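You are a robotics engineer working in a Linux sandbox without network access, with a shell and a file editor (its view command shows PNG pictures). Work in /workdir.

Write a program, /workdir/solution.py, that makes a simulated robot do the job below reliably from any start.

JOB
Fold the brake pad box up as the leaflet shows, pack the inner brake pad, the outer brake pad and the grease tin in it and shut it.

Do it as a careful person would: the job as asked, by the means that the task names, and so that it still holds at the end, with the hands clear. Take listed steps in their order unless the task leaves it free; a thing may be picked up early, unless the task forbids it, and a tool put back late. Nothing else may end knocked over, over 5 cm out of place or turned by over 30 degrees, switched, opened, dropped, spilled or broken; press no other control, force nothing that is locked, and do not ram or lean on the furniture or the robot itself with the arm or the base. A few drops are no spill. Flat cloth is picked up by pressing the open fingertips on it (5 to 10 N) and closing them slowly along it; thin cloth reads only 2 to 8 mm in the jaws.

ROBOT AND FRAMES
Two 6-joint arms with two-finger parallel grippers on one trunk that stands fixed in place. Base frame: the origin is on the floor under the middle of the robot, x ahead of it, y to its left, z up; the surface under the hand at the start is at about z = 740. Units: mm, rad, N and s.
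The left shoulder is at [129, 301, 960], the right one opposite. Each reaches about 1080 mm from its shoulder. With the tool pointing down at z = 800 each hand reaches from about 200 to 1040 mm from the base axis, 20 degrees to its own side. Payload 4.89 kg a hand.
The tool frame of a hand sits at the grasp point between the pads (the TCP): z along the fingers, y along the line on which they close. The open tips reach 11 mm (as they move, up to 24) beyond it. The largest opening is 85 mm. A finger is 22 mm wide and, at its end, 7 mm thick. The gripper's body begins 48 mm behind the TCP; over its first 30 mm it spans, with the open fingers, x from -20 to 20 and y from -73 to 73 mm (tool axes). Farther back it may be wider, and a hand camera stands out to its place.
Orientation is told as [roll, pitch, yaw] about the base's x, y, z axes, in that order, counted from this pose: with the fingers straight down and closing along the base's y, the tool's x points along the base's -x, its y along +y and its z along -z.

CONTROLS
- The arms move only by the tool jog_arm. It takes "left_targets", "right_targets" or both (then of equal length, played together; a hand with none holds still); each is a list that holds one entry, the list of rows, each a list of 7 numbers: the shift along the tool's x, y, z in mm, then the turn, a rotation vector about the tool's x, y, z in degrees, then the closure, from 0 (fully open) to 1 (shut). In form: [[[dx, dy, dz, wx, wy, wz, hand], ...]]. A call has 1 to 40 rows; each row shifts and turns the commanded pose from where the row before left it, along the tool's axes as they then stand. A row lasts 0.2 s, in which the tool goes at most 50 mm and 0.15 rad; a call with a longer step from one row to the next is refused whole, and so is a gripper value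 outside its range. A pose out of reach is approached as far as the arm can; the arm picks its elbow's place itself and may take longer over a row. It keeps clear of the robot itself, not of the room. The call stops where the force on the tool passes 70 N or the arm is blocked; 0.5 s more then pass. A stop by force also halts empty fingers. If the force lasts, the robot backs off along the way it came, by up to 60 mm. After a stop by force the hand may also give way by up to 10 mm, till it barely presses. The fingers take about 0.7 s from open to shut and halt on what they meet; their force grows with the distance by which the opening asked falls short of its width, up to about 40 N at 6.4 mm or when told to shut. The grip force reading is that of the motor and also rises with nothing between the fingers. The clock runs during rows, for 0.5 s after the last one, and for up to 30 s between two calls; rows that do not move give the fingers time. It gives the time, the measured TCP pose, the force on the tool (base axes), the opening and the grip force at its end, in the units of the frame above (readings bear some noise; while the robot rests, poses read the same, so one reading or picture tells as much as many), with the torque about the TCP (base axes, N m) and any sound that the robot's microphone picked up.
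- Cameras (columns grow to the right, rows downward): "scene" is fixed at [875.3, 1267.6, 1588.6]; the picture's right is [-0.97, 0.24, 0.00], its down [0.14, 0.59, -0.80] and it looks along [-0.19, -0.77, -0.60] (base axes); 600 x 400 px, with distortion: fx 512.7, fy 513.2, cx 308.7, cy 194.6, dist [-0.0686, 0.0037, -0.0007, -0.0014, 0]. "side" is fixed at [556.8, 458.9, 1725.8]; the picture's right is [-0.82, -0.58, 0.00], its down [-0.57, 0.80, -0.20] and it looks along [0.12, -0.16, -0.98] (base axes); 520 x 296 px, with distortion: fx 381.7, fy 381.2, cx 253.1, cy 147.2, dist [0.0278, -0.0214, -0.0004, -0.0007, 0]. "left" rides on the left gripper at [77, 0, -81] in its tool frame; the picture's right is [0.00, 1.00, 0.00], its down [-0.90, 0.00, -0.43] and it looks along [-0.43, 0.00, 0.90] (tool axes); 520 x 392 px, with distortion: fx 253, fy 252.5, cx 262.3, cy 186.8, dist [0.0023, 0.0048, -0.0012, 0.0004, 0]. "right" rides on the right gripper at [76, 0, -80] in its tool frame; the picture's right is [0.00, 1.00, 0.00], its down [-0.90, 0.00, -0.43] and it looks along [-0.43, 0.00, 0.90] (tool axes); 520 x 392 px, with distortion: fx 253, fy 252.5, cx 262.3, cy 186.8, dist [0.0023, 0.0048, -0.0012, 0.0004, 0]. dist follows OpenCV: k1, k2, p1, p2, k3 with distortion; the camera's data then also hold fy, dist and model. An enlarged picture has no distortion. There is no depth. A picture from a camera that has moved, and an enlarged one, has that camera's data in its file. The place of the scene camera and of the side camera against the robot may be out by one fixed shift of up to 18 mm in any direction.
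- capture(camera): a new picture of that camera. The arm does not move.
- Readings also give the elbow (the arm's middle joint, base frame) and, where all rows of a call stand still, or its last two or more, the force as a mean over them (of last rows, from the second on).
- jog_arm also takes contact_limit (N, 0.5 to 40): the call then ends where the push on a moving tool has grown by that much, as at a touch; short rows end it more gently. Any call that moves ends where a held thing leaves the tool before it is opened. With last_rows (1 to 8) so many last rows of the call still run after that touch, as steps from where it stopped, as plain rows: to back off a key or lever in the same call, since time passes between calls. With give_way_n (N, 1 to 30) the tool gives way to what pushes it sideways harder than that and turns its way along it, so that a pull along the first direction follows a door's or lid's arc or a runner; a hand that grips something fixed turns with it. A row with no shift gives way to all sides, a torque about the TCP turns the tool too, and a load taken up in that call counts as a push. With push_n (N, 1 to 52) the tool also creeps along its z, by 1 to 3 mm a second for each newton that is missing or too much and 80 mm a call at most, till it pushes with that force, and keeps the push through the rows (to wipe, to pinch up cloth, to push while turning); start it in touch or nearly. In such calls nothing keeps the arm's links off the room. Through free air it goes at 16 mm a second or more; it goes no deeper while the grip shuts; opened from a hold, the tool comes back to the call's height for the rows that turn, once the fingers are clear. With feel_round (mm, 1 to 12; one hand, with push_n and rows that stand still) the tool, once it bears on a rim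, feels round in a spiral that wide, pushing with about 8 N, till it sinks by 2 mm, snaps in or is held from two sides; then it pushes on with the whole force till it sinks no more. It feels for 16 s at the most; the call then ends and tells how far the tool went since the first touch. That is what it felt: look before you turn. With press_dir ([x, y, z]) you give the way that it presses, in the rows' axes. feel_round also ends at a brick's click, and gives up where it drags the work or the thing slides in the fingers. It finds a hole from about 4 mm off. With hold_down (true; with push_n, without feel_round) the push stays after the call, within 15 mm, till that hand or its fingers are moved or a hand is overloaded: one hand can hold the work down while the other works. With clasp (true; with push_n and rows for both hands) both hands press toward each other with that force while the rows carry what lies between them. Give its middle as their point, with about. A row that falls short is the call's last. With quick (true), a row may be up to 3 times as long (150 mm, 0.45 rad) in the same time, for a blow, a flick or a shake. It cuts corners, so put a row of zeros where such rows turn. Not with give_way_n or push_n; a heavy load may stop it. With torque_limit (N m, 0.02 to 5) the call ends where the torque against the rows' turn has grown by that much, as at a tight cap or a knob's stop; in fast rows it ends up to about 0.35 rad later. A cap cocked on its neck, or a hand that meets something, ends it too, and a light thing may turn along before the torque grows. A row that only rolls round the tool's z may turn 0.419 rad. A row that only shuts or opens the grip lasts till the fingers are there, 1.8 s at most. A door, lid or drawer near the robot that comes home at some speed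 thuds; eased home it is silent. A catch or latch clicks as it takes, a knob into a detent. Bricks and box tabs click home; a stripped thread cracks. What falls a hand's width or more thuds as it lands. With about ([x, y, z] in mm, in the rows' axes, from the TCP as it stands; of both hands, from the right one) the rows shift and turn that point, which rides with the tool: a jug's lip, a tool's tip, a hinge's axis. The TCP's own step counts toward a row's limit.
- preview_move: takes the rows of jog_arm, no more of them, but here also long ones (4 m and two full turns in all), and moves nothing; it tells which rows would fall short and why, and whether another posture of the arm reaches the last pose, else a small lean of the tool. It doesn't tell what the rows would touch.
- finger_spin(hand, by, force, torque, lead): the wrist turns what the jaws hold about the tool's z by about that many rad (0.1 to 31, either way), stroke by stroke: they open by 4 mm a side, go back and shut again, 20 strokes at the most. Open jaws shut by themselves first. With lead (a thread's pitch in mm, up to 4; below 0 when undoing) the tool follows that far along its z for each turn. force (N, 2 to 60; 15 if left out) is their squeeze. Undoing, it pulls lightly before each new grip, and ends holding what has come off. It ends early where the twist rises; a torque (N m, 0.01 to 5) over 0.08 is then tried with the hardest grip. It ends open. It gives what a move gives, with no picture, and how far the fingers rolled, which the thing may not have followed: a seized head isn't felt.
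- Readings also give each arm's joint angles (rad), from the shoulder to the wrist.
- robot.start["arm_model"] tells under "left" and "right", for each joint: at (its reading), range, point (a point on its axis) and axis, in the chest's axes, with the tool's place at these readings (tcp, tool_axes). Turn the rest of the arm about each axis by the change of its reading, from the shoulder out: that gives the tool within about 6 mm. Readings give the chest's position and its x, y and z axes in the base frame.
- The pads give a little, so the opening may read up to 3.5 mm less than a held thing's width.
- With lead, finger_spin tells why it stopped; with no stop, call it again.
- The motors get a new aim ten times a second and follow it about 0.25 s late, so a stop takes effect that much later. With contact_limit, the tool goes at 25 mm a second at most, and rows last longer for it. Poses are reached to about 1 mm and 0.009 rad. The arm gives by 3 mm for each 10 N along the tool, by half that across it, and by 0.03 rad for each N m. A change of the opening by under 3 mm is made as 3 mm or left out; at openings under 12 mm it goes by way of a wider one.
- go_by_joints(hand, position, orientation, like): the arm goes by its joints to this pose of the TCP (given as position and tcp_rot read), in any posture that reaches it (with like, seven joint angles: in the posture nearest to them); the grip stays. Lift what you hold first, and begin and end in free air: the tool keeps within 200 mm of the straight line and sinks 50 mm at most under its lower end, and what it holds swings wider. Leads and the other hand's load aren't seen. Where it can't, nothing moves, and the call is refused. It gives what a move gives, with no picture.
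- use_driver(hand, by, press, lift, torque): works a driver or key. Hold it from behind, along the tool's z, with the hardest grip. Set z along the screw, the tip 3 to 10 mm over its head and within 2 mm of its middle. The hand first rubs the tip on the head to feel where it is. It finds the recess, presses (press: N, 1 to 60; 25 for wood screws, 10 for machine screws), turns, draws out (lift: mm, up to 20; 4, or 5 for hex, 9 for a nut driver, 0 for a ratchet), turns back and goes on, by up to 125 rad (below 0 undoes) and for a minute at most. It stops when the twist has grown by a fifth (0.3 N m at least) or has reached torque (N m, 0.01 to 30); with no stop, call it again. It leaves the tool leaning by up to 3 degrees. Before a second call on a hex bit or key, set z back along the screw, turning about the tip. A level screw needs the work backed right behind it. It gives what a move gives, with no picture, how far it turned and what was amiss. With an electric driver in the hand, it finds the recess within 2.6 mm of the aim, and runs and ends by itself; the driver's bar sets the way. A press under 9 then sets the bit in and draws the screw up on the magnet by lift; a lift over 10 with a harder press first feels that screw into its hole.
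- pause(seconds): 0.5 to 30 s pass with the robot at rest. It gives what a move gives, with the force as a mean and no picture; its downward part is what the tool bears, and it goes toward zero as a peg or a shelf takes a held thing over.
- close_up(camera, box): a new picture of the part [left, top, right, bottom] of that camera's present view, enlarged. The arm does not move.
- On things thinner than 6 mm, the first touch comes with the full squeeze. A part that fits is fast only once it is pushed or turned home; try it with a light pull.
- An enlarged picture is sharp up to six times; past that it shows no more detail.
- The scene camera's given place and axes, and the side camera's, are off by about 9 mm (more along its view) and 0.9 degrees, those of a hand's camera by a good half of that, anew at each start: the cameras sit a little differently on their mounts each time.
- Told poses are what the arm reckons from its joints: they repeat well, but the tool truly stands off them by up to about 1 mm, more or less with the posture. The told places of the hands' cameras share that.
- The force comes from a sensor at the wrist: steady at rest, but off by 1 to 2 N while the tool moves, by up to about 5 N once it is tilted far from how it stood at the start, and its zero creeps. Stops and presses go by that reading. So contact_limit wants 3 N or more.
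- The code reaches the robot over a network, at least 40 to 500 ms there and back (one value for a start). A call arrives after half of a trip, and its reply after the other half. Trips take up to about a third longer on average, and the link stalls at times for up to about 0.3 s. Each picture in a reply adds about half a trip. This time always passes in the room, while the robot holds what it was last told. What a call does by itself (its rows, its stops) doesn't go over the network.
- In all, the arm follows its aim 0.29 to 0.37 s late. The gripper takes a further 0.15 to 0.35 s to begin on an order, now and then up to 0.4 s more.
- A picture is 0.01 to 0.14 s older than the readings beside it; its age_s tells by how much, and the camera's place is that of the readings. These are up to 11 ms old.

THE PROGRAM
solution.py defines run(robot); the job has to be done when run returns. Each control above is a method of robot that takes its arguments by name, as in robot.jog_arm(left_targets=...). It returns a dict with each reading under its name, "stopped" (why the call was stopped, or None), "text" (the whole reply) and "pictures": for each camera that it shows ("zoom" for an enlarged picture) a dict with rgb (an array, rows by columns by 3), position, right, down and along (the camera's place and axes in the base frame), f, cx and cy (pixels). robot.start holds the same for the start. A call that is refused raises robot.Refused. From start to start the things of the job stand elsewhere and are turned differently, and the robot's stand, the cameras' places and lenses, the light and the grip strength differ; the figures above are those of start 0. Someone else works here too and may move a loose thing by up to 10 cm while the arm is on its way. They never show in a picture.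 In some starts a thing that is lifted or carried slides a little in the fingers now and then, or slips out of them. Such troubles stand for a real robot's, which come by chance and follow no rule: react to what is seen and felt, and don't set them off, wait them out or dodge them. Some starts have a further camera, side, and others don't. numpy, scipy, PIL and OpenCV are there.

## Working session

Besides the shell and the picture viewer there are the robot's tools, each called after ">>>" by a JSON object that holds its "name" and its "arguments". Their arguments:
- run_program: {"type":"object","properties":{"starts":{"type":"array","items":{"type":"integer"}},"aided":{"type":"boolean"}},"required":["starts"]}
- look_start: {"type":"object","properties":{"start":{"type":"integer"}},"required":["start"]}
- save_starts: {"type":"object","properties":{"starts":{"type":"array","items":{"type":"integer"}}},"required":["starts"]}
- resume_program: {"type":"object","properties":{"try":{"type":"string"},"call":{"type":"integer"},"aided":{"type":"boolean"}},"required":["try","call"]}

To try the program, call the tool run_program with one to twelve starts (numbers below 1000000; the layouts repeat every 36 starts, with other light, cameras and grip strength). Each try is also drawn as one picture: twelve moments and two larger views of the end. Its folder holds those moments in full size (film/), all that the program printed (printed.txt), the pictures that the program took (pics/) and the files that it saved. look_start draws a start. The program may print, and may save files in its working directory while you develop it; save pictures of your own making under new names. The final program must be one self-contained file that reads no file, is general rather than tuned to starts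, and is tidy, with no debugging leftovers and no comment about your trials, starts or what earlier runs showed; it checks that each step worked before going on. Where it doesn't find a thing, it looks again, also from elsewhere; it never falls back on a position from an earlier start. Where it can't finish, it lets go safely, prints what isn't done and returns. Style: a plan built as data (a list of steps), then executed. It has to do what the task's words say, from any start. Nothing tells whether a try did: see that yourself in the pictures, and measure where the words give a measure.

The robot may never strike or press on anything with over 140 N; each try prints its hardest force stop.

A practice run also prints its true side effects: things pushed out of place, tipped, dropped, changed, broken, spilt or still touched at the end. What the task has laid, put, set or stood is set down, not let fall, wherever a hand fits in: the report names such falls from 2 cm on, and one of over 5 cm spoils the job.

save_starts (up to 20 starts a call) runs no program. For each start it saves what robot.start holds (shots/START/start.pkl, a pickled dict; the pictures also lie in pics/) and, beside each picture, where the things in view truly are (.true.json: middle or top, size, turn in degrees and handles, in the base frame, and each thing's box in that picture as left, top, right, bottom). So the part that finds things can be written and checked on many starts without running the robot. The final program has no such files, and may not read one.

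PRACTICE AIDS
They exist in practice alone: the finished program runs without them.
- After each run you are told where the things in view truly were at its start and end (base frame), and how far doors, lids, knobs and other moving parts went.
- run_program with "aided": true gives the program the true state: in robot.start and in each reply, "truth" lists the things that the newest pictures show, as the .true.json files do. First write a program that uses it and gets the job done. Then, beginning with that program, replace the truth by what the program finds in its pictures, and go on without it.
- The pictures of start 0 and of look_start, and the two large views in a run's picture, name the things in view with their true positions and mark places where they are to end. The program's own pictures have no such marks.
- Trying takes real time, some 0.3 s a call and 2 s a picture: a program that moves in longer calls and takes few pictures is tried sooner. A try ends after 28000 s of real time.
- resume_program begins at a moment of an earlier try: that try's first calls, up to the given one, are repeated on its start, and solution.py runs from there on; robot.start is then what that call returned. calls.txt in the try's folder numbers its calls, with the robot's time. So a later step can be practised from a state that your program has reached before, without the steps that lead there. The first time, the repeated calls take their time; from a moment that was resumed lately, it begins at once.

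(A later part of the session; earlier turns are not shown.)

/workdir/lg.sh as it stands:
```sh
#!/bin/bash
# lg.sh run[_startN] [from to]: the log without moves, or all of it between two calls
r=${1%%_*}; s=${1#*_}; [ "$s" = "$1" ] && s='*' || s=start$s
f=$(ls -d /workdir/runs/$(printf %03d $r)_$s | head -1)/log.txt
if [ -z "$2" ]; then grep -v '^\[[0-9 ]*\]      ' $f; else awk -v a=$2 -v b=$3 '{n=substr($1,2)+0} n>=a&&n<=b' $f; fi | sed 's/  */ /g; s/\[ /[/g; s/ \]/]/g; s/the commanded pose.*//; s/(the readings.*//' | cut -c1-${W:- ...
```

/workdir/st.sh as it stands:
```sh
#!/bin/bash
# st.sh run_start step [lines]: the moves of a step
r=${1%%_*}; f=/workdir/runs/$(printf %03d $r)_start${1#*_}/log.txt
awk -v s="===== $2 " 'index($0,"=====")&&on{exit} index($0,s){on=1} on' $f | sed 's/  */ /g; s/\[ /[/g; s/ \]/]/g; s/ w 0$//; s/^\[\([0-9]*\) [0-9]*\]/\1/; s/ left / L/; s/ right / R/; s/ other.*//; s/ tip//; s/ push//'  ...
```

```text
truly, at the start (base frame, mm): brake pad box middle [718.0, 286.0, 741.0], turned 132.0 degrees; inner brake pad middle [1065.0, 336.0, 749.0], turned -15.0 degrees; brake pad box inside top [717.0, 285.0, 743.0], turned 132.0 degrees; outer brake pad middle [941.0, 270.0, 749.0], turned -30.0 degrees; grease tin middle [790.0, 78.0, 749.0], turned -129.0 degrees; brake pad box right back ear middle [572.0, 306.0, 741.0], turned to 0.0 degrees (shut 90.0, open 0.0); brake pad box right lid wing middle [509.0, 236.0, 741.0], turned to 0.0 degrees (shut 90.0, open 0.0); brake pad box left lid wing middle [647.0, 83.0, 741.0], turned to 0.0 degrees (shut 90.0, open 0.0); brake pad box lid flap middle [516.0, 104.0, 741.0], turned to 0.0 degrees (shut 90.0, open 0.0); brake pad box right side middle [642.0, 370.0, 741.0], turned to 0.0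 degrees (shut 90.0, open 0.0); brake pad box lid middle [580.0, 161.0, 741.0], turned to 0.0 degrees (shut 90.0, open 0.0); brake pad box back wall middle [647.0, 222.0, 741.0], turned to -0.0 degrees (shut 90.0, open 0.0); brake pad box left back ear middle [723.0, 138.0, 741.0], turned to 0.0 degrees (shut 90.0, open 0.0); brake pad box right front ear middle [715.0, 435.0, 741.0], turned to -0.0 degrees (shut 90.0, open 0.0); brake pad box front wall middle [789.0, 350.0, 741.0], turned to -0.0 degrees (shut 90.0, open 0.0); box leaflet middle [943.0, 13.0, 873.0], turned -137.0 degrees
truly, at the end (base frame, mm): brake pad box middle [624.0, 165.0, 741.0], turned 131.0 degrees; inner brake pad middle [656.0, 127.0, 752.0], turned 42.0 degrees; brake pad box inside top [622.0, 163.0, 743.0], turned 131.0 degrees; outer brake pad middle [590.0, 199.0, 752.0], turned 42.0 degrees; grease tin middle [621.0, 163.0, 752.0], turned -118.0 degrees; brake pad box right side middle [563.0, 233.0, 763.0], turned to 91.0 degrees (shut 90.0, open 0.0); brake pad box right lid wing middle [564.0, 225.0, 765.0], turned to 95.6 degrees (shut 90.0, open 0.0)
truly, parts that move: brake pad box right back ear turns from 90 (shut) to 0 (open) degrees: 0 at the start, -78.9 to 157.5 on the way, 89.4 at the end; brake pad box right lid wing turns from 90 (shut) to 0 (open) degrees: 0 at the start, 0 to 172 on the way, 95.6 at the end; brake pad box left lid wing turns from 90 (shut) to 0 (open) degrees: 0 at the start, 0 to 172 on the way, 95.6 at the end; brake pad box lid flap turns from 90 (shut) to 0 (open) degrees: 0 at the start, 0 to 95.1 on the way, 84.3 at the end; brake pad box right side turns from 90 (shut) to 0 (open) degrees: 0 at the start, 0 to 161 on the way,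 91 at the end; brake pad box lid turns from 90 (shut) to 0 (open) degrees: 0 at the start, -0.2 to 95.1 on the way, 95.1 at the end; brake pad box back wall turns from 90 (shut) to 0 (open) degrees: -0 at the start, -0.3 to 90.6 on the way, 87.2 at the end; brake pad box left back ear turns from 90 (shut) to 0 (open) degrees: 0 at the start, -78.9 to 157.2 on the way, 89.4 at the end
pack the inner brake pad: the left hand came down at the wrong height
The box is folded, packed and shut.

start 44: the program ran to its end; ended at 1275 s after 476 calls; force stops 0; side effects: none; picture: runs/091_start44/film.png
truly, at the start (base frame, mm): brake pad box middle [616.0, 322.0, 741.0], turned 137.0 degrees; inner brake pad middle [919.0, 344.0, 749.0], turned 117.0 degrees; brake pad box inside top [615.0, 321.0, 743.0], turned 137.0 degrees; outer brake pad middle [790.0, 199.0, 749.0], turned -151.0 degrees; grease tin middle [640.0, 67.0, 749.0], turned -125.0 degrees; brake pad box right side middle [533.0, 399.0, 741.0], turned to 0.0 degrees (shut 90.0, open 0.0); brake pad box right back ear middle [469.0, 329.0, 741.0], turned to 0.0 degrees (shut 90.0, open 0.0); brake pad box right front ear middle [600.0, 470.0, 741.0], turned to -0.0 degrees (shut 90.0, open 0.0); brake pad box right lid wing middle [412.0, 253.0, 741.0], turned to 0.0 degrees (shut 90.0, open 0.0); brake pad box left lid wing middle [564.0, 113.0, 741.0], turned to 0.0 degrees (shut 90.0, open 0.0); brake pad box back wall middle [551.0, 252.0, 741.0], turned to -0.0 degrees (shut 90.0, open 0.0); brake pad box lid flap middle [432.0, 122.0, 741.0], turned to 0.0 degrees (shut 90.0, open 0.0); brake pad box front wall middle [682.0, 392.0, 741.0], turned to -0.0 degrees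 (shut 90.0, open 0.0); brake pad box wall top middle [698.0, 410.0, 741.0], turned to -0.0 degrees (shut 90.0, open 0.0); brake pad box left back ear middle [635.0, 175.0, 741.0], turned to 0.0 degrees (shut 90.0, open 0.0); brake pad box inner wall middle [715.0, 428.0, 741.0], turned to 0.0 degrees (shut 90.0, open 0.0)
truly, at the end (base frame, mm): brake pad box middle [550.0, 242.0, 741.0], turned -179.0 degrees; inner brake pad middle [598.0, 240.0, 752.0], turned 91.0 degrees; brake pad box inside top [550.0, 240.0, 743.0], turned -179.0 degrees; outer brake pad middle [500.0, 237.0, 752.0], turned -89.0 degrees; grease tin middle [548.0, 239.0, 752.0], turned -123.0 degrees; brake pad box right front ear middle [484.0, 311.0, 763.0], turned to 89.6 degrees (shut 90.0, open 0.0); brake pad box wall top middle [548.0, 313.0, 785.0], turned to 88.5 degrees (shut 90.0, open 0.0); brake pad box front wall middle [548.0, 316.0, 763.0], turned to 89.3 degrees (shut 90.0, open 0.0); brake pad box lid flap middle [548.0, 305.0, 767.0], turned to 86.3 degrees (shut 90.0, open 0.0); brake pad box inner wall middle [548.0, 309.0, 764.0], turned to 90.5 degrees (shut 90.0, open 0.0); brake pad box right lid wing middle [464.0, 236.0, 768.0], turned to 94.7 degrees (shut 90.0, open 0.0); brake pad box right side middle [458.0, 240.0, 763.0], turned to 90.6 degrees (shut 90.0, open 0.0); brake pad box lid middle [550.0, 235.0, 784.0], turned to 93.2 degrees (shut 90.0, open 0.0); brake pad box left front ear middle [612.0, 314.0, 762.0], turned to 89.6 degrees (shut 90.0, open 0.0)
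truly, parts that move: brake pad box right side turns from 90 (shut) to 0 (open) degrees: 0 at the start, 0 to 160.2 on the way, 90.6 at the end; brake pad box right back ear turns from 90 (shut) to 0 (open) degrees: 0 at the start, -77.2 to 156 on the way, 89.4 at the end; brake pad box right front ear turns from 90 (shut) to 0 (open) degrees: -0 at the start, -77.2 to 156 on the way, 89.6 at the end; brake pad box right lid wing turns from 90 (shut) to 0 (open) degrees: 0 at the start, 0 to 172 on the way, 94.7 at the end; brake pad box left lid wing turns from 90 (shut) to 0 (open) degrees: 0 at the start, 0 to 172 on the way, 91.9 at the end; brake pad box back wall turns from 90 (shut) to 0 (open) degrees: -0 at the start, -0.3 to 90.6 on the way, 87.1 at the end; brake pad box lid flap turns from 90 (shut) to 0 (open) degrees: 0 at the start, 0 to 95.8 on the way, 86.3 at the end; brake pad box front wall turns from 90 (shut) to 0 (open) degrees: -0 at the start, -0.1 to 90.7 on the way, 89.3 at the end
The box is folded, packed and shut.

start 45: the program ran to its end; ended at 1406 s after 517 calls; force stops 0; side effects: none; picture: runs/091_start45/film.png
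truly, at the start (base frame, mm): brake pad box middle [744.0, -22.0, 741.0], turned 86.0 degrees; inner brake pad middle [900.0, -346.0, 749.0], turned -100.0 degrees; brake pad box inside top [743.0, -22.0, 743.0], turned 86.0 degrees; outer brake pad middle [756.0, -250.0, 749.0], turned -111.0 degrees; grease tin middle [460.0, -225.0, 749.0], turned 19.0 degrees; box leaflet middle [617.0, -447.0, 873.0], turned 175.0 degrees; brake pad box right lid wing middle [563.0, 94.0, 741.0], turned to 0.0 degrees (shut 90.0, open 0.0); brake pad box lid middle [559.0, -9.0, 741.0], turned to 0.0 degrees (shut 90.0, open 0.0); brake pad box lid flap middle [473.0, -3.0, 741.0], turned to 0.0 degrees (shut 90.0, open 0.0); brake pad box right back ear middle [658.0, 97.0, 741.0], turned to 0.0 degrees (shut 90.0, open 0.0); brake pad box back wall middle [649.0, -16.0, 741.0], turned to -0.0 degrees (shut 90.0, open 0.0); brake pad box left lid wing middle [548.0, -112.0, 741.0], turned to 0.0 degrees (shut 90.0, open 0.0); brake pad box right side middle [753.0, 90.0, 741.0], turned to 0.0 degrees (shut 90.0, open 0.0); brake pad box left back ear middle [641.0, -128.0, 741.0], turned to 0.0 degrees (shut 90.0, open 0.0); brake pad box left side middle [736.0, -135.0, 741.0], turned to 0.0 degrees (shut 90.0, open 0.0); brake pad box right front ear middle [850.0, 83.0, 741.0], turned to -0.0 degrees (shut 90.0, open 0.0)
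truly, at the end (base frame, mm): brake pad box middle [682.0, -37.0, 741.0], turned 114.0 degrees; inner brake pad middle [701.0, -83.0, 752.0], turned -155.0 degrees; brake pad box inside top [681.0, -38.0, 743.0], turned 114.0 degrees; outer brake pad middle [659.0, 5.0, 752.0], turned -157.0 degrees; grease tin middle [679.0, -38.0, 752.0], turned 13.0 degrees; box leaflet middle [617.0, -447.0, 873.0], turned 175.0 degrees
truly, parts that move: brake pad box right lid wing turns from 90 (shut) to 0 (open) degrees: 0 at the start, 0 to 172 on the way, 94.4 at the end; brake pad box lid turns from 90 (shut) to 0 (open) degrees: 0 at the start, -0.2 to 93.2 on the way, 93.2 at the end; brake pad box lid flap turns from 90 (shut) to 0 (open) degrees: 0 at the start, 0 to 96.1 on the way, 86.2 at the end; brake pad box right back ear turns from 90 (shut) to 0 (open) degrees: 0 at the start, -78.9 to 156.6 on the way, 89.4 at the end; brake pad box back wall turns from 90 (shut) to 0 (open) degrees: -0 at the start, -0.3 to 90.6 on the way, 87.1 at the end; brake pad box left lid wing turns from 90 (shut) to 0 (open) degrees: 0 at the start, 0 to 172 on the way, 93.8 at the end; brake pad box right side turns from 90 (shut) to 0 (open) degrees: 0 at the start, 0 to 161 on the way, 91 at the end; brake pad box left back ear turns from 90 (shut) to 0 (open) degrees: 0 at the start, -78.9 to 158.7 on the way, 89.4 at the end
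The box is folded, packed and shut.

start 49: the program ran to its end; ended at 1302 s after 512 calls; force stops 0; side effects: none; picture: runs/091_start49/film.png
truly, at the start (base frame, mm): brake pad box middle [845.0, -110.0, 741.0], turned 54.0 degrees; inner brake pad middle [810.0, -348.0, 749.0], turned -6.0 degrees; brake pad box inside top [844.0, -109.0, 743.0], turned 54.0 degrees; outer brake pad middle [605.0, -348.0, 749.0], turned -28.0 degrees; grease tin middle [471.0, -256.0, 749.0], turned -102.0 degrees; brake pad box lid flap middle [624.0, 48.0, 741.0], turned to 0.0 degrees (shut 90.0, open 0.0); box leaflet middle [702.0, -527.0, 873.0], turned -179.0 degrees; brake pad box lid middle [694.0, -2.0, 741.0], turned to -0.0 degrees (shut 90.0, open 0.0); brake pad box right lid wing middle [751.0, 84.0, 741.0], turned to 0.0 degrees (shut 90.0, open 0.0); brake pad box left lid wing middle [631.0, -84.0, 741.0], turned to 0.0 degrees (shut 90.0, open 0.0); brake pad box back wall middle [767.0, -54.0, 741.0], turned to -0.0 degrees (shut 90.0, open 0.0); brake pad box right back ear middle [834.0, 37.0, 741.0], turned to 0.0 degrees (shut 90.0, open 0.0); brake pad box left back ear middle [702.0, -147.0, 741.0], turned to 0.0 degrees (shut 90.0, open 0.0); brake pad box right side middle [911.0, -18.0, 741.0], turned to 0.0 degrees (shut 90.0, open 0.0); brake pad box left side middle [779.0, -202.0, 741.0], turned to 0.0 degrees (shut 90.0, open 0.0); brake pad box front wall middle [923.0, -166.0, 741.0], turned to -0.0 degrees (shut 90.0, open 0.0)
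truly, at the end (base frame, mm): brake pad box middle [577.0, -206.0, 741.0], turned 52.0 degrees; inner brake pad middle [545.0, -242.0, 752.0], turned -37.0 degrees; brake pad box inside top [576.0, -205.0, 743.0], turned 52.0 degrees; outer brake pad middle [604.0, -163.0, 752.0], turned -38.0 degrees; grease tin middle [574.0, -207.0, 752.0], turned -108.0 degrees; brake pad box left lid wing middle [521.0, -271.0, 766.0], turned to 93.7 degrees (shut 90.0, open 0.0); brake pad box left side middle [521.0, -279.0, 763.0], turned to 90.3 degrees (shut 90.0, open 0.0); brake pad box left back ear middle [480.0, -216.0, 763.0], turned to 89.4 degrees (shut 90.0, open 0.0); brake pad box left front ear middle [594.0, -301.0, 763.0], turned to 89.5 degrees (shut 90.0, open 0.0); brake pad box lid middle [571.0, -202.0, 783.0], turned to 94.3 degrees (shut 90.0, open 0.0); brake pad box back wall middle [518.0, -160.0, 763.0], turned to 87.1 degrees (shut 90.0, open 0.0); brake pad box wall top middle [633.0, -250.0, 785.0], turned to 90.5 degrees (shut 90.0, open 0.0); brake pad box lid flap middle [627.0, -245.0, 764.0], turned to 85.2 degrees (shut 90.0, open 0.0); brake pad box inner wall middle [630.0, -248.0, 763.0], turned to 88.5 degrees (shut 90.0, open 0.0); brake pad box front wall middle [636.0, -252.0, 763.0], turned to 89.3 degrees (shut 90.0, open 0.0)
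truly, parts that move: brake pad box lid flap turns from 90 (shut) to 0 (open) degrees: 0 at the start, 0 to 95.1 on the way, 85.2 at the end; brake pad box lid turns from 90 (shut) to 0 (open) degrees: -0 at the start, -0.2 to 94.3 on the way, 94.3 at the end; brake pad box right lid wing turns from 90 (shut) to 0 (open) degrees: 0 at the start, 0 to 172 on the way, 92.6 at the end; brake pad box left lid wing turns from 90 (shut) to 0 (open) degrees: 0 at the start, 0 to 172 on the way, 93.7 at the end; brake pad box back wall turns from 90 (shut) to 0 (open) degrees: -0 at the start, -0.3 to 90.6 on the way, 87.1 at the end; brake pad box right back ear turns from 90 (shut) to 0 (open) degrees: 0 at the start, -78.9 to 156.5 on the way, 89.4 at the end; brake pad box left back ear turns from 90 (shut) to 0 (open) degrees: 0 at the start, -78.9 to 156.7 on the way, 89.4 at the end; brake pad box right side turns from 90 (shut) to 0 (open) degrees: 0 at the start, 0 to 161.2 on the way, 91.3 at the end
The box is folded, packed and shut.

start 50: the program ran to its end; ended at 1420 s after 479 calls; force stops 0; side effects: none; picture: runs/091_start50/film.png
truly, at the start (base frame, mm): brake pad box middle [735.0, 262.0, 741.0], turned 114.0 degrees; inner brake pad middle [1042.0, 327.0, 749.0], turned 94.0 degrees; brake pad box inside top [734.0, 261.0, 743.0], turned 114.0 degrees; outer brake pad middle [716.0, 15.0, 749.0], turned -137.0 degrees; grease tin middle [658.0, -99.0, 749.0], turned 144.0 degrees; brake pad box right side middle [689.0, 365.0, 741.0], turned to 0.0 degrees (shut 90.0, open 0.0); brake pad box right back ear middle [602.0, 326.0, 741.0], turned to 0.0 degrees (shut 90.0, open 0.0); brake pad box right front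 ear middle [778.0, 405.0, 741.0], turned to -0.0 degrees (shut 90.0, open 0.0); brake pad box right lid wing middle [520.0, 279.0, 741.0], turned to 0.0 degrees (shut 90.0, open 0.0); brake pad box left lid wing middle [605.0, 90.0, 741.0], turned to 0.0 degrees (shut 90.0, open 0.0); brake pad box back wall middle [648.0, 222.0, 741.0], turned to -0.0 degrees (shut 90.0, open 0.0); brake pad box lid flap middle [486.0, 150.0, 741.0], turned to 0.0 degrees (shut 90.0, open 0.0); brake pad box left back ear middle [694.0, 120.0, 741.0], turned to 0.0 degrees (shut 90.0, open 0.0); brake pad box front wall middle [823.0, 301.0, 741.0], turned to -0.0 degrees (shut 90.0, open 0.0); brake pad box lid middle [565.0, 185.0, 741.0], turned to 0.0 degrees (shut 90.0, open 0.0); brake pad box wall top middle [845.0, 311.0, 741.0], turned to -0.0 degrees (shut 90.0, open 0.0)
truly, at the end (base frame, mm): brake pad box middle [666.0, 88.0, 741.0], turned 110.0 degrees; inner brake pad middle [682.0, 43.0, 752.0], turned 18.0 degrees; brake pad box inside top [665.0, 88.0, 743.0], turned 110.0 degrees; outer brake pad middle [651.0, 136.0, 752.0], turned -160.0 degrees; grease tin middle [666.0, 91.0, 752.0], turned 134.0 degrees
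truly, parts that move: brake pad box right side turns from 90 (shut) to 0 (open) degrees: 0 at the start, 0 to 160.9 on the way, 91.2 at the end; brake pad box right back ear turns from 90 (shut) to 0 (open) degrees: 0 at the start, -78.9 to 155.8 on the way, 89.4 at the end; brake pad box right front ear turns from 90 (shut) to 0 (open) degrees: -0 at the start, -78.9 to 156.1 on the way, 89.6 at the end; brake pad box right lid wing turns from 90 (shut) to 0 (open) degrees: 0 at the start, 0 to 172 on the way, 92.9 at the end; brake pad box left lid wing turns from 90 (shut) to 0 (open) degrees: 0 at the start, 0 to 172 on the way, 95.3 at the end; brake pad box back wall turns from 90 (shut) to 0 (open) degrees: -0 at the start, -0.3 to 90.6 on the way, 87.2 at the end; brake pad box lid flap turns from 90 (shut) to 0 (open) degrees: 0 at the start, 0 to 95.2 on the way, 84.8 at the end; brake pad box left back ear turns from 90 (shut) to 0 (open) degrees: 0 at the start, -78.9 to 155.4 on the way, 89.4 at the end
The box is folded, packed and shut.

start 51: the program ran to its end; ended at 1375 s after 518 calls; force stops 0; side effects: none; picture: runs/091_start51/film.png
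truly, at the start (base frame, mm): brake pad box middle [668.0, 269.0, 741.0], turned 145.0 degrees; inner brake pad middle [912.0, 293.0, 749.0], turned -51.0 degrees; brake pad box inside top [667.0, 268.0, 743.0], turned 145.0 degrees; outer brake pad middle [1003.0, 393.0, 749.0], turned 23.0 degrees; grease tin middle [679.0, -11.0, 749.0], turned 9.0 degrees; brake pad box right side middle [575.0, 334.0, 741.0], turned to 0.0 degrees (shut 90.0, open 0.0); brake pad box left lid wing middle [643.0, 55.0, 741.0], turned to 0.0 degrees (shut 90.0, open 0.0); brake pad box right front ear middle [632.0, 414.0, 741.0], turned to -0.0 degrees (shut 90.0, open 0.0); brake pad box lid flap middle [511.0, 47.0, 741.0], turned to 0.0 degrees (shut 90.0, open 0.0); brake pad box right back ear middle [521.0, 257.0, 741.0], turned to 0.0 degrees (shut 90.0, open 0.0); brake pad box lid middle [560.0, 117.0, 741.0], turned to 0.0 degrees (shut 90.0, open 0.0); brake pad box left back ear middle [705.0, 126.0, 741.0], turned to 0.0 degrees (shut 90.0, open 0.0); brake pad box front wall middle [723.0, 347.0, 741.0], turned to -0.0 degrees (shut 90.0, open 0.0); brake pad box right lid wing middle [475.0, 174.0, 741.0], turned to 0.0 degrees (shut 90.0, open 0.0); brake pad box back wall middle [613.0, 191.0, 741.0], turned to -0.0 degrees (shut 90.0, open 0.0); brake pad box wall top middle [738.0, 368.0, 741.0], turned to -0.0 degrees (shut 90.0, open 0.0)
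truly, at the end (base frame, mm): brake pad box middle [500.0, 189.0, 741.0], turned -161.0 degrees; inner brake pad middle [548.0, 198.0, 752.0], turned -71.0 degrees; brake pad box inside top [501.0, 188.0, 743.0], turned -161.0 degrees; outer brake pad middle [455.0, 169.0, 752.0], turned 109.0 degrees; grease tin middle [500.0, 185.0, 752.0], turned -3.0 degrees; brake pad box wall top middle [477.0, 256.0, 785.0], turned to 88.8 degrees (shut 90.0, open 0.0); brake pad box front wall middle [476.0, 259.0, 763.0], turned to 89.3 degrees (shut 90.0, open 0.0); brake pad box right front ear middle [416.0, 235.0, 763.0], turned to 89.6 degrees (shut 90.0, open 0.0); brake pad box inner wall middle [478.0, 253.0, 764.0], turned to 90.3 degrees (shut 90.0, open 0.0); brake pad box lid flap middle [479.0, 249.0, 762.0], turned to 84.7 degrees (shut 90.0, open 0.0); brake pad box left front ear middle [537.0, 277.0, 762.0], turned to 89.6 degrees (shut 90.0, open 0.0); brake pad box lid middle [503.0, 183.0, 782.0], turned to 94.9 degrees (shut 90.0, open 0.0); brake pad box right side middle [414.0, 159.0, 763.0], turned to 90.9 degrees (shut 90.0, open 0.0); brake pad box right lid wing middle [421.0, 157.0, 766.0], turned to 95.9 degrees (shut 90.0, open 0.0)
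truly, parts that move: brake pad box right side turns from 90 (shut) to 0 (open) degrees: 0 at the start, 0 to 161 on the way, 90.9 at the end; brake pad box left lid wing turns from 90 (shut) to 0 (open) degrees: 0 at the start, 0 to 172 on the way, 95.4 at the end; brake pad box right front ear turns from 90 (shut) to 0 (open) degrees: -0 at the start, -78.9 to 157.3 on the way, 89.6 at the end; brake pad box lid flap turns from 90 (shut) to 0 (open) degrees: 0 at the start, 0 to 94.4 on the way, 84.7 at the end; brake pad box right back ear turns from 90 (shut) to 0 (open) degrees: 0 at the start, -78.9 to 157.4 on the way, 89.4 at the end; brake pad box lid turns from 90 (shut) to 0 (open) degrees: 0 at the start, -0.2 to 94.9 on the way, 94.9 at the end; brake pad box left back ear turns from 90 (shut) to 0 (open) degrees: 0 at the start, -78.9 to 155.4 on the way, 89.4 at the end; brake pad box front wall turns from 90 (shut) to 0 (open) degrees: -0 at the start, -0.1 to 90.6 on the way, 89.3 at the end
The box is folded, packed and shut.

start 52: the program ran to its end; ended at 1272 s after 501 calls; force stops 0; side effects: none; picture: runs/091_start52/film.png
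truly, at the start (base frame, mm): brake pad box middle [695.0, 360.0, 741.0], turned -56.0 degrees; inner brake pad middle [991.0, 360.0, 749.0], turned -78.0 degrees; brake pad box inside top [697.0, 361.0, 743.0], turned -56.0 degrees; outer brake pad middle [868.0, 212.0, 749.0], turned 118.0 degrees; grease tin middle [602.0, 103.0, 749.0], turned -29.0 degrees; brake pad box left side middle [632.0, 454.0, 741.0], turned to 0.0 degrees (shut 90.0, open 0.0); brake pad box left front ear middle [551.0, 399.0, 741.0], turned to -0.0 degrees (shut 90.0, open 0.0); brake pad box left back ear middle [711.0, 507.0, 741.0], turned to 0.0 degrees (shut 90.0, open 0.0); brake pad box front wall middle [616.0, 307.0, 741.0], turned to -0.0 degrees (shut 90.0, open 0.0); brake pad box left lid wing middle [794.0, 552.0, 741.0], turned to 0.0 degrees (shut 90.0, open 0.0); brake pad box wall top middle [595.0, 293.0, 741.0], turned to -0.0 degrees (shut 90.0, open 0.0); brake pad box back wall middle [775.0, 414.0, 741.0], turned to -0.0 degrees (shut 90.0, open 0.0); brake pad box right front ear middle [677.0, 212.0, 741.0], turned to -0.0 degrees (shut 90.0, open 0.0); brake pad box inner wall middle [575.0, 279.0, 741.0], turned to 0.0 degrees (shut 90.0, open 0.0); box leaflet middle [927.0, 31.0, 873.0], turned -135.0 degrees; brake pad box lid middle [850.0, 464.0, 741.0], turned to 0.0 degrees (shut 90.0, open 0.0)
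truly, at the end (base frame, mm): brake pad box middle [586.0, 156.0, 741.0], turned -55.0 degrees; inner brake pad middle [560.0, 195.0, 752.0], turned -147.0 degrees; brake pad box inside top [587.0, 157.0, 743.0], turned -55.0 degrees; outer brake pad middle [617.0, 117.0, 752.0], turned 35.0 degrees; grease tin middle [588.0, 157.0, 752.0], turned -22.0 degrees; brake pad box left side middle [534.0, 231.0, 763.0], turned to 91.3 degrees (shut 90.0, open 0.0); brake pad box left lid wing middle [541.0, 228.0, 766.0], turned to 96.3 degrees (shut 90.0, open 0.0)
truly, parts that move: brake pad box left side turns from 90 (shut) to 0 (open) degrees: 0 at the start, 0 to 161 on the way, 91.3 at the end; brake pad box left front ear turns from 90 (shut) to 0 (open) degrees: -0 at the start, -78.9 to 156.5 on the way, 89.6 at the end; brake pad box left back ear turns from 90 (shut) to 0 (open) degrees: 0 at the start, -78.9 to 157.5 on the way, 89.4 at the end; brake pad box front wall turns from 90 (shut) to 0 (open) degrees: -0 at the start, -0.1 to 90.6 on the way, 89.3 at the end; brake pad box left lid wing turns from 90 (shut) to 0 (open) degrees: 0 at the start, 0 to 172 on the way, 96.3 at the end; brake pad box wall top turns from 90 (shut) to 0 (open) degrees: -0 at the start, -0 to 98.7 on the way, 88.1 at the end; brake pad box back wall turns from 90 (shut) to 0 (open) degrees: -0 at the start, -0.2 to 90.6 on the way, 87.2 at the end; brake pad box right front ear turns from 90 (shut) to 0 (open) degrees: -0 at the start, -78.9 to 154.3 on the way, 89.5 at the end
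The box is folded, packed and shut.

start 53: the program ran to its end; ended at 1254 s after 492 calls; force stops 0; side effects: none; picture: runs/091_start53/film.png
truly, at the start (base frame, mm): brake pad box middle [715.0, 361.0, 741.0], turned 144.0 degrees; inner brake pad middle [1007.0, 308.0, 749.0], turned 5.0 degrees; brake pad box inside top [714.0, 360.0, 743.0], turned 144.0 degrees; outer brake pad middle [778.0, 76.0, 749.0], turned 62.0 degrees; grease tin middle [641.0, -10.0, 749.0], turned -85.0 degrees; brake pad box lid flap middle [557.0, 140.0, 741.0], turned to 0.0 degrees (shut 90.0, open 0.0); brake pad box left lid wing middle [689.0, 147.0, 741.0], turned to 0.0 degrees (shut 90.0, open 0.0); brake pad box lid middle [607.0, 210.0, 741.0], turned to 0.0 degrees (shut 90.0, open 0.0); brake pad box right side middle [623.0, 427.0, 741.0], turned to 0.0 degrees (shut 90.0, open 0.0); brake pad box right back ear middle [568.0, 350.0, 741.0], turned to 0.0 degrees (shut 90.0, open 0.0); brake pad box right front ear middle [680.0, 507.0, 741.0], turned to -0.0 degrees (shut 90.0, open 0.0); brake pad box right lid wing middle [521.0, 268.0, 741.0], turned to 0.0 degrees (shut 90.0, open 0.0); brake pad box left back ear middle [752.0, 218.0, 741.0], turned to 0.0 degrees (shut 90.0, open 0.0); brake pad box back wall middle [659.0, 283.0, 741.0], turned to -0.0 degrees (shut 90.0, open 0.0); brake pad box front wall middle [771.0, 439.0, 741.0], turned to -0.0 degrees (shut 90.0, open 0.0); brake pad box wall top middle [786.0, 459.0, 741.0], turned to -0.0 degrees (shut 90.0, open 0.0)
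truly, at the end (base frame, mm): brake pad box middle [581.0, 195.0, 741.0], turned 145.0 degrees; inner brake pad middle [621.0, 165.0, 752.0], turned 55.0 degrees; brake pad box inside top [581.0, 194.0, 743.0], turned 145.0 degrees; outer brake pad middle [541.0, 221.0, 752.0], turned 55.0 degrees; grease tin middle [580.0, 194.0, 752.0], turned -91.0 degrees; brake pad box right side middle [507.0, 248.0, 763.0], turned to 91.0 degrees (shut 90.0, open 0.0); brake pad box right lid wing middle [509.0, 240.0, 766.0], turned to 95.1 degrees (shut 90.0, open 0.0); brake pad box right front ear middle [570.0, 290.0, 763.0], turned to 89.6 degrees (shut 90.0, open 0.0); brake pad box wall top middle [623.0, 253.0, 785.0], turned to 88.8 degrees (shut 90.0, open 0.0); brake pad box right back ear middle [486.0, 176.0, 762.0], turned to 89.4 degrees (shut 90.0, open 0.0)
truly, parts that move: brake pad box lid flap turns from 90 (shut) to 0 (open) degrees: 0 at the start, 0 to 94.4 on the way, 84.6 at the end; brake pad box left lid wing turns from 90 (shut) to 0 (open) degrees: 0 at the start, 0 to 172 on the way, 93.6 at the end; brake pad box lid turns from 90 (shut) to 0 (open) degrees: 0 at the start, -0.2 to 94.9 on the way, 94.9 at the end; brake pad box right side turns from 90 (shut) to 0 (open) degrees: 0 at the start, 0 to 160.8 on the way, 91 at the end; brake pad box right back ear turns from 90 (shut) to 0 (open) degrees: 0 at the start, -78.9 to 156.2 on the way, 89.4 at the end; brake pad box right front ear turns from 90 (shut) to 0 (open) degrees: -0 at the start, -78.9 to 156.3 on the way, 89.6 at the end; brake pad box right lid wing turns from 90 (shut) to 0 (open) degrees: 0 at the start, 0 to 172 on the way, 95.1 at the end; brake pad box left back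 ear turns from 90 (shut) to 0 (open) degrees: 0 at the start, -78.9 to 157.3 on the way, 89.4 at the end
The box is folded, packed and shut.

start 54: the program ran to its end; ended at 1153 s after 451 calls; force stops 0; side effects: none; picture: runs/091_start54/film.png
truly, at the start (base frame, mm): brake pad box middle [682.0, 307.0, 741.0], turned 142.0 degrees; inner brake pad middle [919.0, 407.0, 749.0], turned -101.0 degrees; brake pad box inside top [681.0, 305.0, 743.0], turned 142.0 degrees; outer brake pad middle [864.0, 205.0, 749.0], turned 141.0 degrees; grease tin middle [803.0, 113.0, 749.0], turned -11.0 degrees; brake pad box right front ear middle [654.0, 453.0, 741.0], turned to -0.0 degrees (shut 90.0, open 0.0); brake pad box lid flap middle [514.0, 92.0, 741.0], turned to 0.0 degrees (shut 90.0, open 0.0); brake pad box right side middle [593.0, 376.0, 741.0], turned to 0.0 degrees (shut 90.0, open 0.0); brake pad box left lid wing middle [646.0, 94.0, 741.0], turned to 0.0 degrees (shut 90.0, open 0.0); brake pad box lid middle [567.0, 160.0, 741.0], turned to 0.0 degrees (shut 90.0, open 0.0); brake pad box front wall middle [741.0, 382.0, 741.0], turned to -0.0 degrees (shut 90.0, open 0.0); brake pad box wall top middle [756.0, 401.0, 741.0], turned to -0.0 degrees (shut 90.0, open 0.0); brake pad box right back ear middle [534.0, 302.0, 741.0], turned to 0.0 degrees (shut 90.0, open 0.0); brake pad box inner wall middle [772.0, 421.0, 741.0], turned to 0.0 degrees (shut 90.0, open 0.0); brake pad box left back ear middle [712.0, 162.0, 741.0], turned to 0.0 degrees (shut 90.0, open 0.0); brake pad box right lid wing middle [484.0, 222.0, 741.0], turned to 0.0 degrees (shut 90.0, open 0.0)
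truly, at the end (base frame, mm): brake pad box middle [580.0, 189.0, 741.0], turned 142.0 degrees; inner brake pad middle [618.0, 156.0, 752.0], turned -128.0 degrees; brake pad box inside top [579.0, 188.0, 743.0], turned 142.0 degrees; outer brake pad middle [542.0, 219.0, 752.0], turned 52.0 degrees; grease tin middle [579.0, 187.0, 752.0], turned -18.0 degrees; brake pad box right side middle [508.0, 245.0, 763.0], turned to 91.2 degrees (shut 90.0, open 0.0); brake pad box right lid wing middle [510.0, 238.0, 768.0], turned to 94.1 degrees (shut 90.0, open 0.0); brake pad box right front ear middle [573.0, 284.0, 762.0], turned to 89.6 degrees (shut 90.0, open 0.0)
truly, parts that move: brake pad box right front ear turns from 90 (shut) to 0 (open) degrees: -0 at the start, -78.9 to 156.3 on the way, 89.6 at the end; brake pad box lid flap turns from 90 (shut) to 0 (open) degrees: 0 at the start, 0 to 95.6 on the way, 86.1 at the end; brake pad box right side turns from 90 (shut) to 0 (open) degrees: 0 at the start, 0 to 161 on the way, 91.2 at the end; brake pad box left lid wing turns from 90 (shut) to 0 (open) degrees: 0 at the start, 0 to 172 on the way, 94.5 at the end; brake pad box lid turns from 90 (shut) to 0 (open) degrees: 0 at the start, -0.2 to 93.3 on the way, 93.3 at the end; brake pad box front wall turns from 90 (shut) to 0 (open) degrees: -0 at the start, -0.1 to 90.6 on the way, 89.3 at the end; brake pad box wall top turns from 90 (shut) to 0 (open) degrees: -0 at the start, -0 to 98.8 on the way, 88.5 at the end; brake pad box right back ear turns from 90 (shut) to 0 (open) degrees: 0 at the start, -78.9 to 157.2 on the way, 89.4 at the end
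The box is folded, packed and shut.
```

```bash
cd /workdir; W=200 ./st.sh 91_82 7 75; ./lg.sh 91_43 | grep -B6 -A6 TROUBLE | cut -c1-200
```

```text
192 ===== 7 fold up the front wall and roll it over the ears
193 R10 [-3.1 30.3 65.5] aim [-2.8 29. 65.4] [1.4 -0.3 -2.3]
194 R3 [-2.5 29.5 65.5] aim [-2.8 29. 65.4] [2. -0.3 -2.2]
195 R7 [-2.3 28.4 15.6] aim [-2.8 29. 15.4] [-0.1 0.4 1.]
196 R4 [-2.6 28.3 8.] aim [-2.8 29. 7.4] [-0.8 0.7 0.6]
197 R3 [-2.6 28.6 6.6] aim [-2.8 29. -0.9] [0.5 -2.2 -17.3]
198 R1 [-2.6 28.5 6.7] aim [-2.8 29. 0.3] [-0. -1.5 -13.7]
200 see share 0.98 moved 0.7 box [630.4 -77.2] 102.5 err [-0.1 0.6] 0.5 | ls=93/92 lfe=88/86 lbe=88/87 rs=94/92 rfe=87/88 rbe=87/86
201 L36 [-1.1 -182.1 57.3] aim [-0. -181. 57.] [-0.4 0.5 -0.4]
202 L3 [0.5 -180.9 56.9] aim [-0. -181. 57.] [-0.1 0.9 0.5]
203 L6 [0.6 -181.1 12.1] aim [-0. -181. 12.] [0.1 -0.2 -0.4]
204 R5 [-2.4 27.9 6.2] aim [-3.4 31.8 -15.7] [0.7 1.1 -45.9]
205 R1 [-2.4 27.9 6.2] aim [-3.9 29.3 -14.3] [-1.2 -4.9 -43.6]
206 L7 [1.2 -180.1 0.2] aim [0.5 -180.4 -2.7] [0.1 0.5 -4.6]
207 L8 [0.6 -176. 0.3] aim [0.9 -173.7 -5.5] [2.8 6.8 -6.9]
208 L4 [0.6 -175.8 0.5] aim [-1.7 -166.3 -5.5] [-0.7 21.2 -4.4]
209 L1 [0.6 -175.7 0.5] aim [-0.9 -168.4 -4.6] [1.6 18. -3.]
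210 L1 [0.6 -175.7 0.5] aim [-1.4 -168.5 -4.9] [1.6 18.2 -2.5]
211 L1 [0.5 -175.6 0.4] aim [-1.8 -168.7 -5.6] [-1.1 16.1 -5.2]
212 L11 [0.7 -174.1 12.] aim [-0.7 -167.3 8.7] [1.6 19.1 -2.5]
213 L18 [1.1 -155.2 36.4] aim [0.5 -151.8 29.6] [1. 9.7 -9.3]
215 L5 [1.3 -184. 35.9] aim [-0.1 -185.4 34.9] [-0.4 -0.9 -0.4]
218 L83 [1.4 -29.7 6.7] aim [0. -32.6 4.5] [-0.6 -4. -2.]
219 R3 [-2.5 28.1 6.2] aim [-3.1 35.8 -19.1] [-0. 9.9 -50.3]
220 L3 [1.2 -31. 4.9] aim [-0.4 -35.5 6.1] [-3.1 -9.7 0.6]
221 L2 [1.2 -32.1 3.6] aim [-0.5 -38.1 6.6] [-0.6 -12.1 4.1]
222 L2 [1.2 -32.9 3.] aim [-0.2 -40.3 5.2] [-0.7 -16.7 1.9]
223 L2 [1.4 -33.7 3.3] aim [-0.2 -42.9 5.6] [-2. -21.6 2.]
224 L2 [1.2 -34.2 3.] aim [-0.4 -45.6 6.3] [-1.9 -26.3 3.]
225 L2 [1. -36.2 3.2] aim [-0.5 -48.2 6.9] [-2.2 -26.4 3.4]
226 L2 [1. -47.7 5.7] aim [-0.6 -50.8 7.2] [0.9 -4.7 3.4]
227 L27 [1.9 -55.5 11.8] aim [3.6 -64.9 4.5] [1.1 -24.9 -14.]
229 L29 [1.9 -55.8 11.9] aim [3.6 -64.8 4.4] [1.1 -26.9 -15.3]
231 L29 [1.6 -56.2 10.8] aim [3.6 -64.8 4.4] [1.8 -26.8 -15.6]
233 L6 [1.3 -48.7 8.8] aim [0. -48.6 9.] [-1.1 -2.3 -0.1]
234 R4 [-1.9 26.9 6.4] aim [-3. 27.9 -6.6] [0.4 -0.3 -28.4]
235 L21 [4.4 -66.9 31.1] aim [2.5 -67.1 30.9] [-0.2 -0.4 -0.9]
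236 L4 [4.4 -66.9 18.4] aim [2.5 -67.1 17.9] [-0.5 -1.1 -0.8]
237 L4 [3.9 -66.8 5.] aim [2.5 -67.1 4.8] [2.2 -1.8 -2.6]
238 L3 [3.7 -68.1 3.2] aim [2.5 -67.1 -7.1] [-2.8 -2.8 -21.]
239 TROUBLE the fold doesn't go home ['carry_out', 'carry_out', 'do', '<lambda>', 'crease', 'perform']
240 L10 [5.1 -68. 84.5] aim [3.7 -68.1 85.] [0.2 -0.1 -0.3]
241 R11 [-2.1 26.8 84.8] aim [-1.9 26.7 85.] [-1.1 1.5 1.]
244 see share 0.92 moved 1.8 box [632. -76.3] 102.5 err [0.7 -0.2] 0.5 | fw=95/22? wt=-1/34? iw=-1/70 ls=93/90 lfe=88/86 lbe=88/87 rs=94/92 rfe=87/88? rbe=87/86
245 R14 [-13.2 30.7 65.] aim [-14.2 30.2 65.4] [-1.2 1.1 1.]
246 R3 [-14.9 29.6 66.] aim [-14.2 30.2 65.4] [-1.6 0.2 1.4]
247 R7 [-14.8 29.4 16.3] aim [-14.2 30.2 15.4] [0.1 -0. -0.2]
248 R4 [-14.7 29.7 8.6] aim [-14.2 30.2 7.4] [-0.7 0.2 0.4]
249 R2 [-14.7 29.7 6.5] aim [-14.2 30.2 -0.3] [0.4 -1.1 -13.9]
251 see share 0.94 moved 1.4 box [630.9 -75.8] 102.6 err [1.4 0.8] 0.6 | fw=95/22 wt=-1/34 iw=-1/70 ls=93/90 lfe=88/86 lbe=88/87 rs=94/92 rfe=87/88 rbe=87/86
252 L36 [1.4 -148.3 74.7] aim [0. -150. 75.] [0.3 -0.1 0.1]
253 L3 [0.4 -150.6 74.2] aim [0. -150. 75.] [-0.1 -0.7 0.1]
254 L6 [0.4 -150.5 29.3] aim [0. -150. 30.] [0. 0.6 -1.1]
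255 R3 [-15.4 28.6 6.3] aim [-14.7 32. -8.4] [0.1 2.8 -30.4]
256 R1 [-15.4 28.5 6.3] aim [-14.9 30.9 -7.8] [-0.5 -0.8 -29.3]
257 TROUBLE stopped in row 38 (left hand): the force on the tool changed by as muc ['<lambda>', 'crease', 'perform', 'go', 'play']
257 why ["stopped in row 38 (left hand): the force on the tool changed by as much as was asked; the commanded pose now lies on the row's line, as far along as the tool got"] gap [101.]
257 Lat [704.2 -56.6 792.9] local [2.8 -75.7 52.9] z [-0.44, -0.1, -0.89] roll [149.] slack [46.] [-0.3 -2.4 0.6]
257 Rat [603.7 -97.6 750.3] local [-15.4 31.2 10.3] z [0.26, 0.43, -0.86] roll [0.] slack [236.] [1.9 1.1 -3.4]
258 L4 [2.9 -76.1 85.3] aim [2.8 -75.7 85.] [-1.5 -0.8 -0.1]
259 R8 [-14.8 31.5 84.] aim [-14.9 31.1 85.] [0.1 0.4 0.4]
262 see share 0.93 moved 8.9 box [624.7 -77.1] 104.0 err [0. 0.4] 0.0 | fw=76/49? wt=1/35? iw=40/68 ls=93/89 lfe=88/86 lbe=88/87 rs=94/91 rfe=87/88? rbe=87/86
264 R10 [-30.9 38. 63.9] aim [-29. 37.2 65.4] [-0.7 -0. 0.7]
265 R3 [-29.4 36.7 66.] aim [-29. 37.2 65.4] [-0.6 -0.9 1.2]
266 R7 [-29.2 36.6 15.9] aim [-29. 37.2 15.4] [0.1 0.3 -0.7]
267 R4 [-29.7 36. 10.2] aim [-29. 37.2 7.4] [-0.5 -0.2 -6.]
268 R1 [-29.6 35.3 8.7] aim [-29. 37.2 3.4] [0.9 -0.6 -11.6]
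269 R1 [-29.8 35.3 6.8] aim [-29. 37.2 1.9] [1.6 -0.7 -13.2]
270 R1 [-29.8 35.2 6.7] aim [-29. 37.2 1.1] [1.3 -1.4 -14.2]
272 see share 0.98 moved 0.3 box [624.5 -76.8] 104.0 err [0.3 0.4] 0.0 | fw=76/49 wt=1/35 iw=40/68 ls=93/80 lfe=88/86 lbe=88/87 rs=94/91 rfe=87/88 rbe=87/86
273 L12 [-0. -150.7 75.6] aim [-0. -150. 75.] [0.1 -0.4 -0.1]
274 L3 [0.2 -150.4 74.8] aim [-0. -150. 75.] [-0.2 -0.4 -0.2]
275 L6 [0.3 -150.2 29.9] aim [-0. -150. 30.] [0.2 0.4 -0.3]
276 R2 [-30. 35.2 6.4] aim [-29.5 39.8 -5.8] [-1.9 3. -30.3]
277 R1 [-30. 35.2 6.4] aim [-28.8 38.6 -5.2] [-0.4 1.6 -28.4]
[370 922] ===== 13 make sure of room for shutting
[370 922] ===== 14 pack the inner brake pad
[372 927] sight_thing [1063.4 335.4 740.] 166.0 score 0.85 from [1064.4 335.4 740.] 160.0
[373 927] label ('inner brake pad', np.float32(0.5575784))
[373 927] thing inner brake pad [1063.4 335.4 740.] 166.0 err [-1.6 -0.6] 1.0
[373 927] slide ['left'] 9 [1063.4 335.4] 166 -> [958.4 335.4] 166
[380 942] TROUBLE the left hand came down at the wrong height ['<lambda>', 'pack', 'draw_near', 'slide', 'press_on']
[383 948] see share 0.99 moved 2.5 box [620.4 163.6] 131.3 err [1.4 2.3] 0.3 | fw=90/89 wt=90/91 iw=90/88 bw=26/30 lid=20/22 flap=53/51 ls=95/91 lfe=90/90 lbe=89/87 lw=97/96 rs=96/92? rfe=88/90? rbe=9
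[385 952] sight_thing [1105.4 368.4 740.] 165.0 score 0.67 from [1108.4 368.4 740.] 170.0
[386 952] label ('inner brake pad', np.float32(0.57592404))
[386 952] thing inner brake pad [1105.4 368.4 740.] 165.0 err [-4.6 -1.6] -1.0
[386 952] slide ['left'] 9 [1105.4 368.4] 165 -> [955.4 338.4] 165
[403 987] sight_thing [958.4 338.4 740.] 165.0 score 0.83 from [958.4 338.4 740.] 170.0
```

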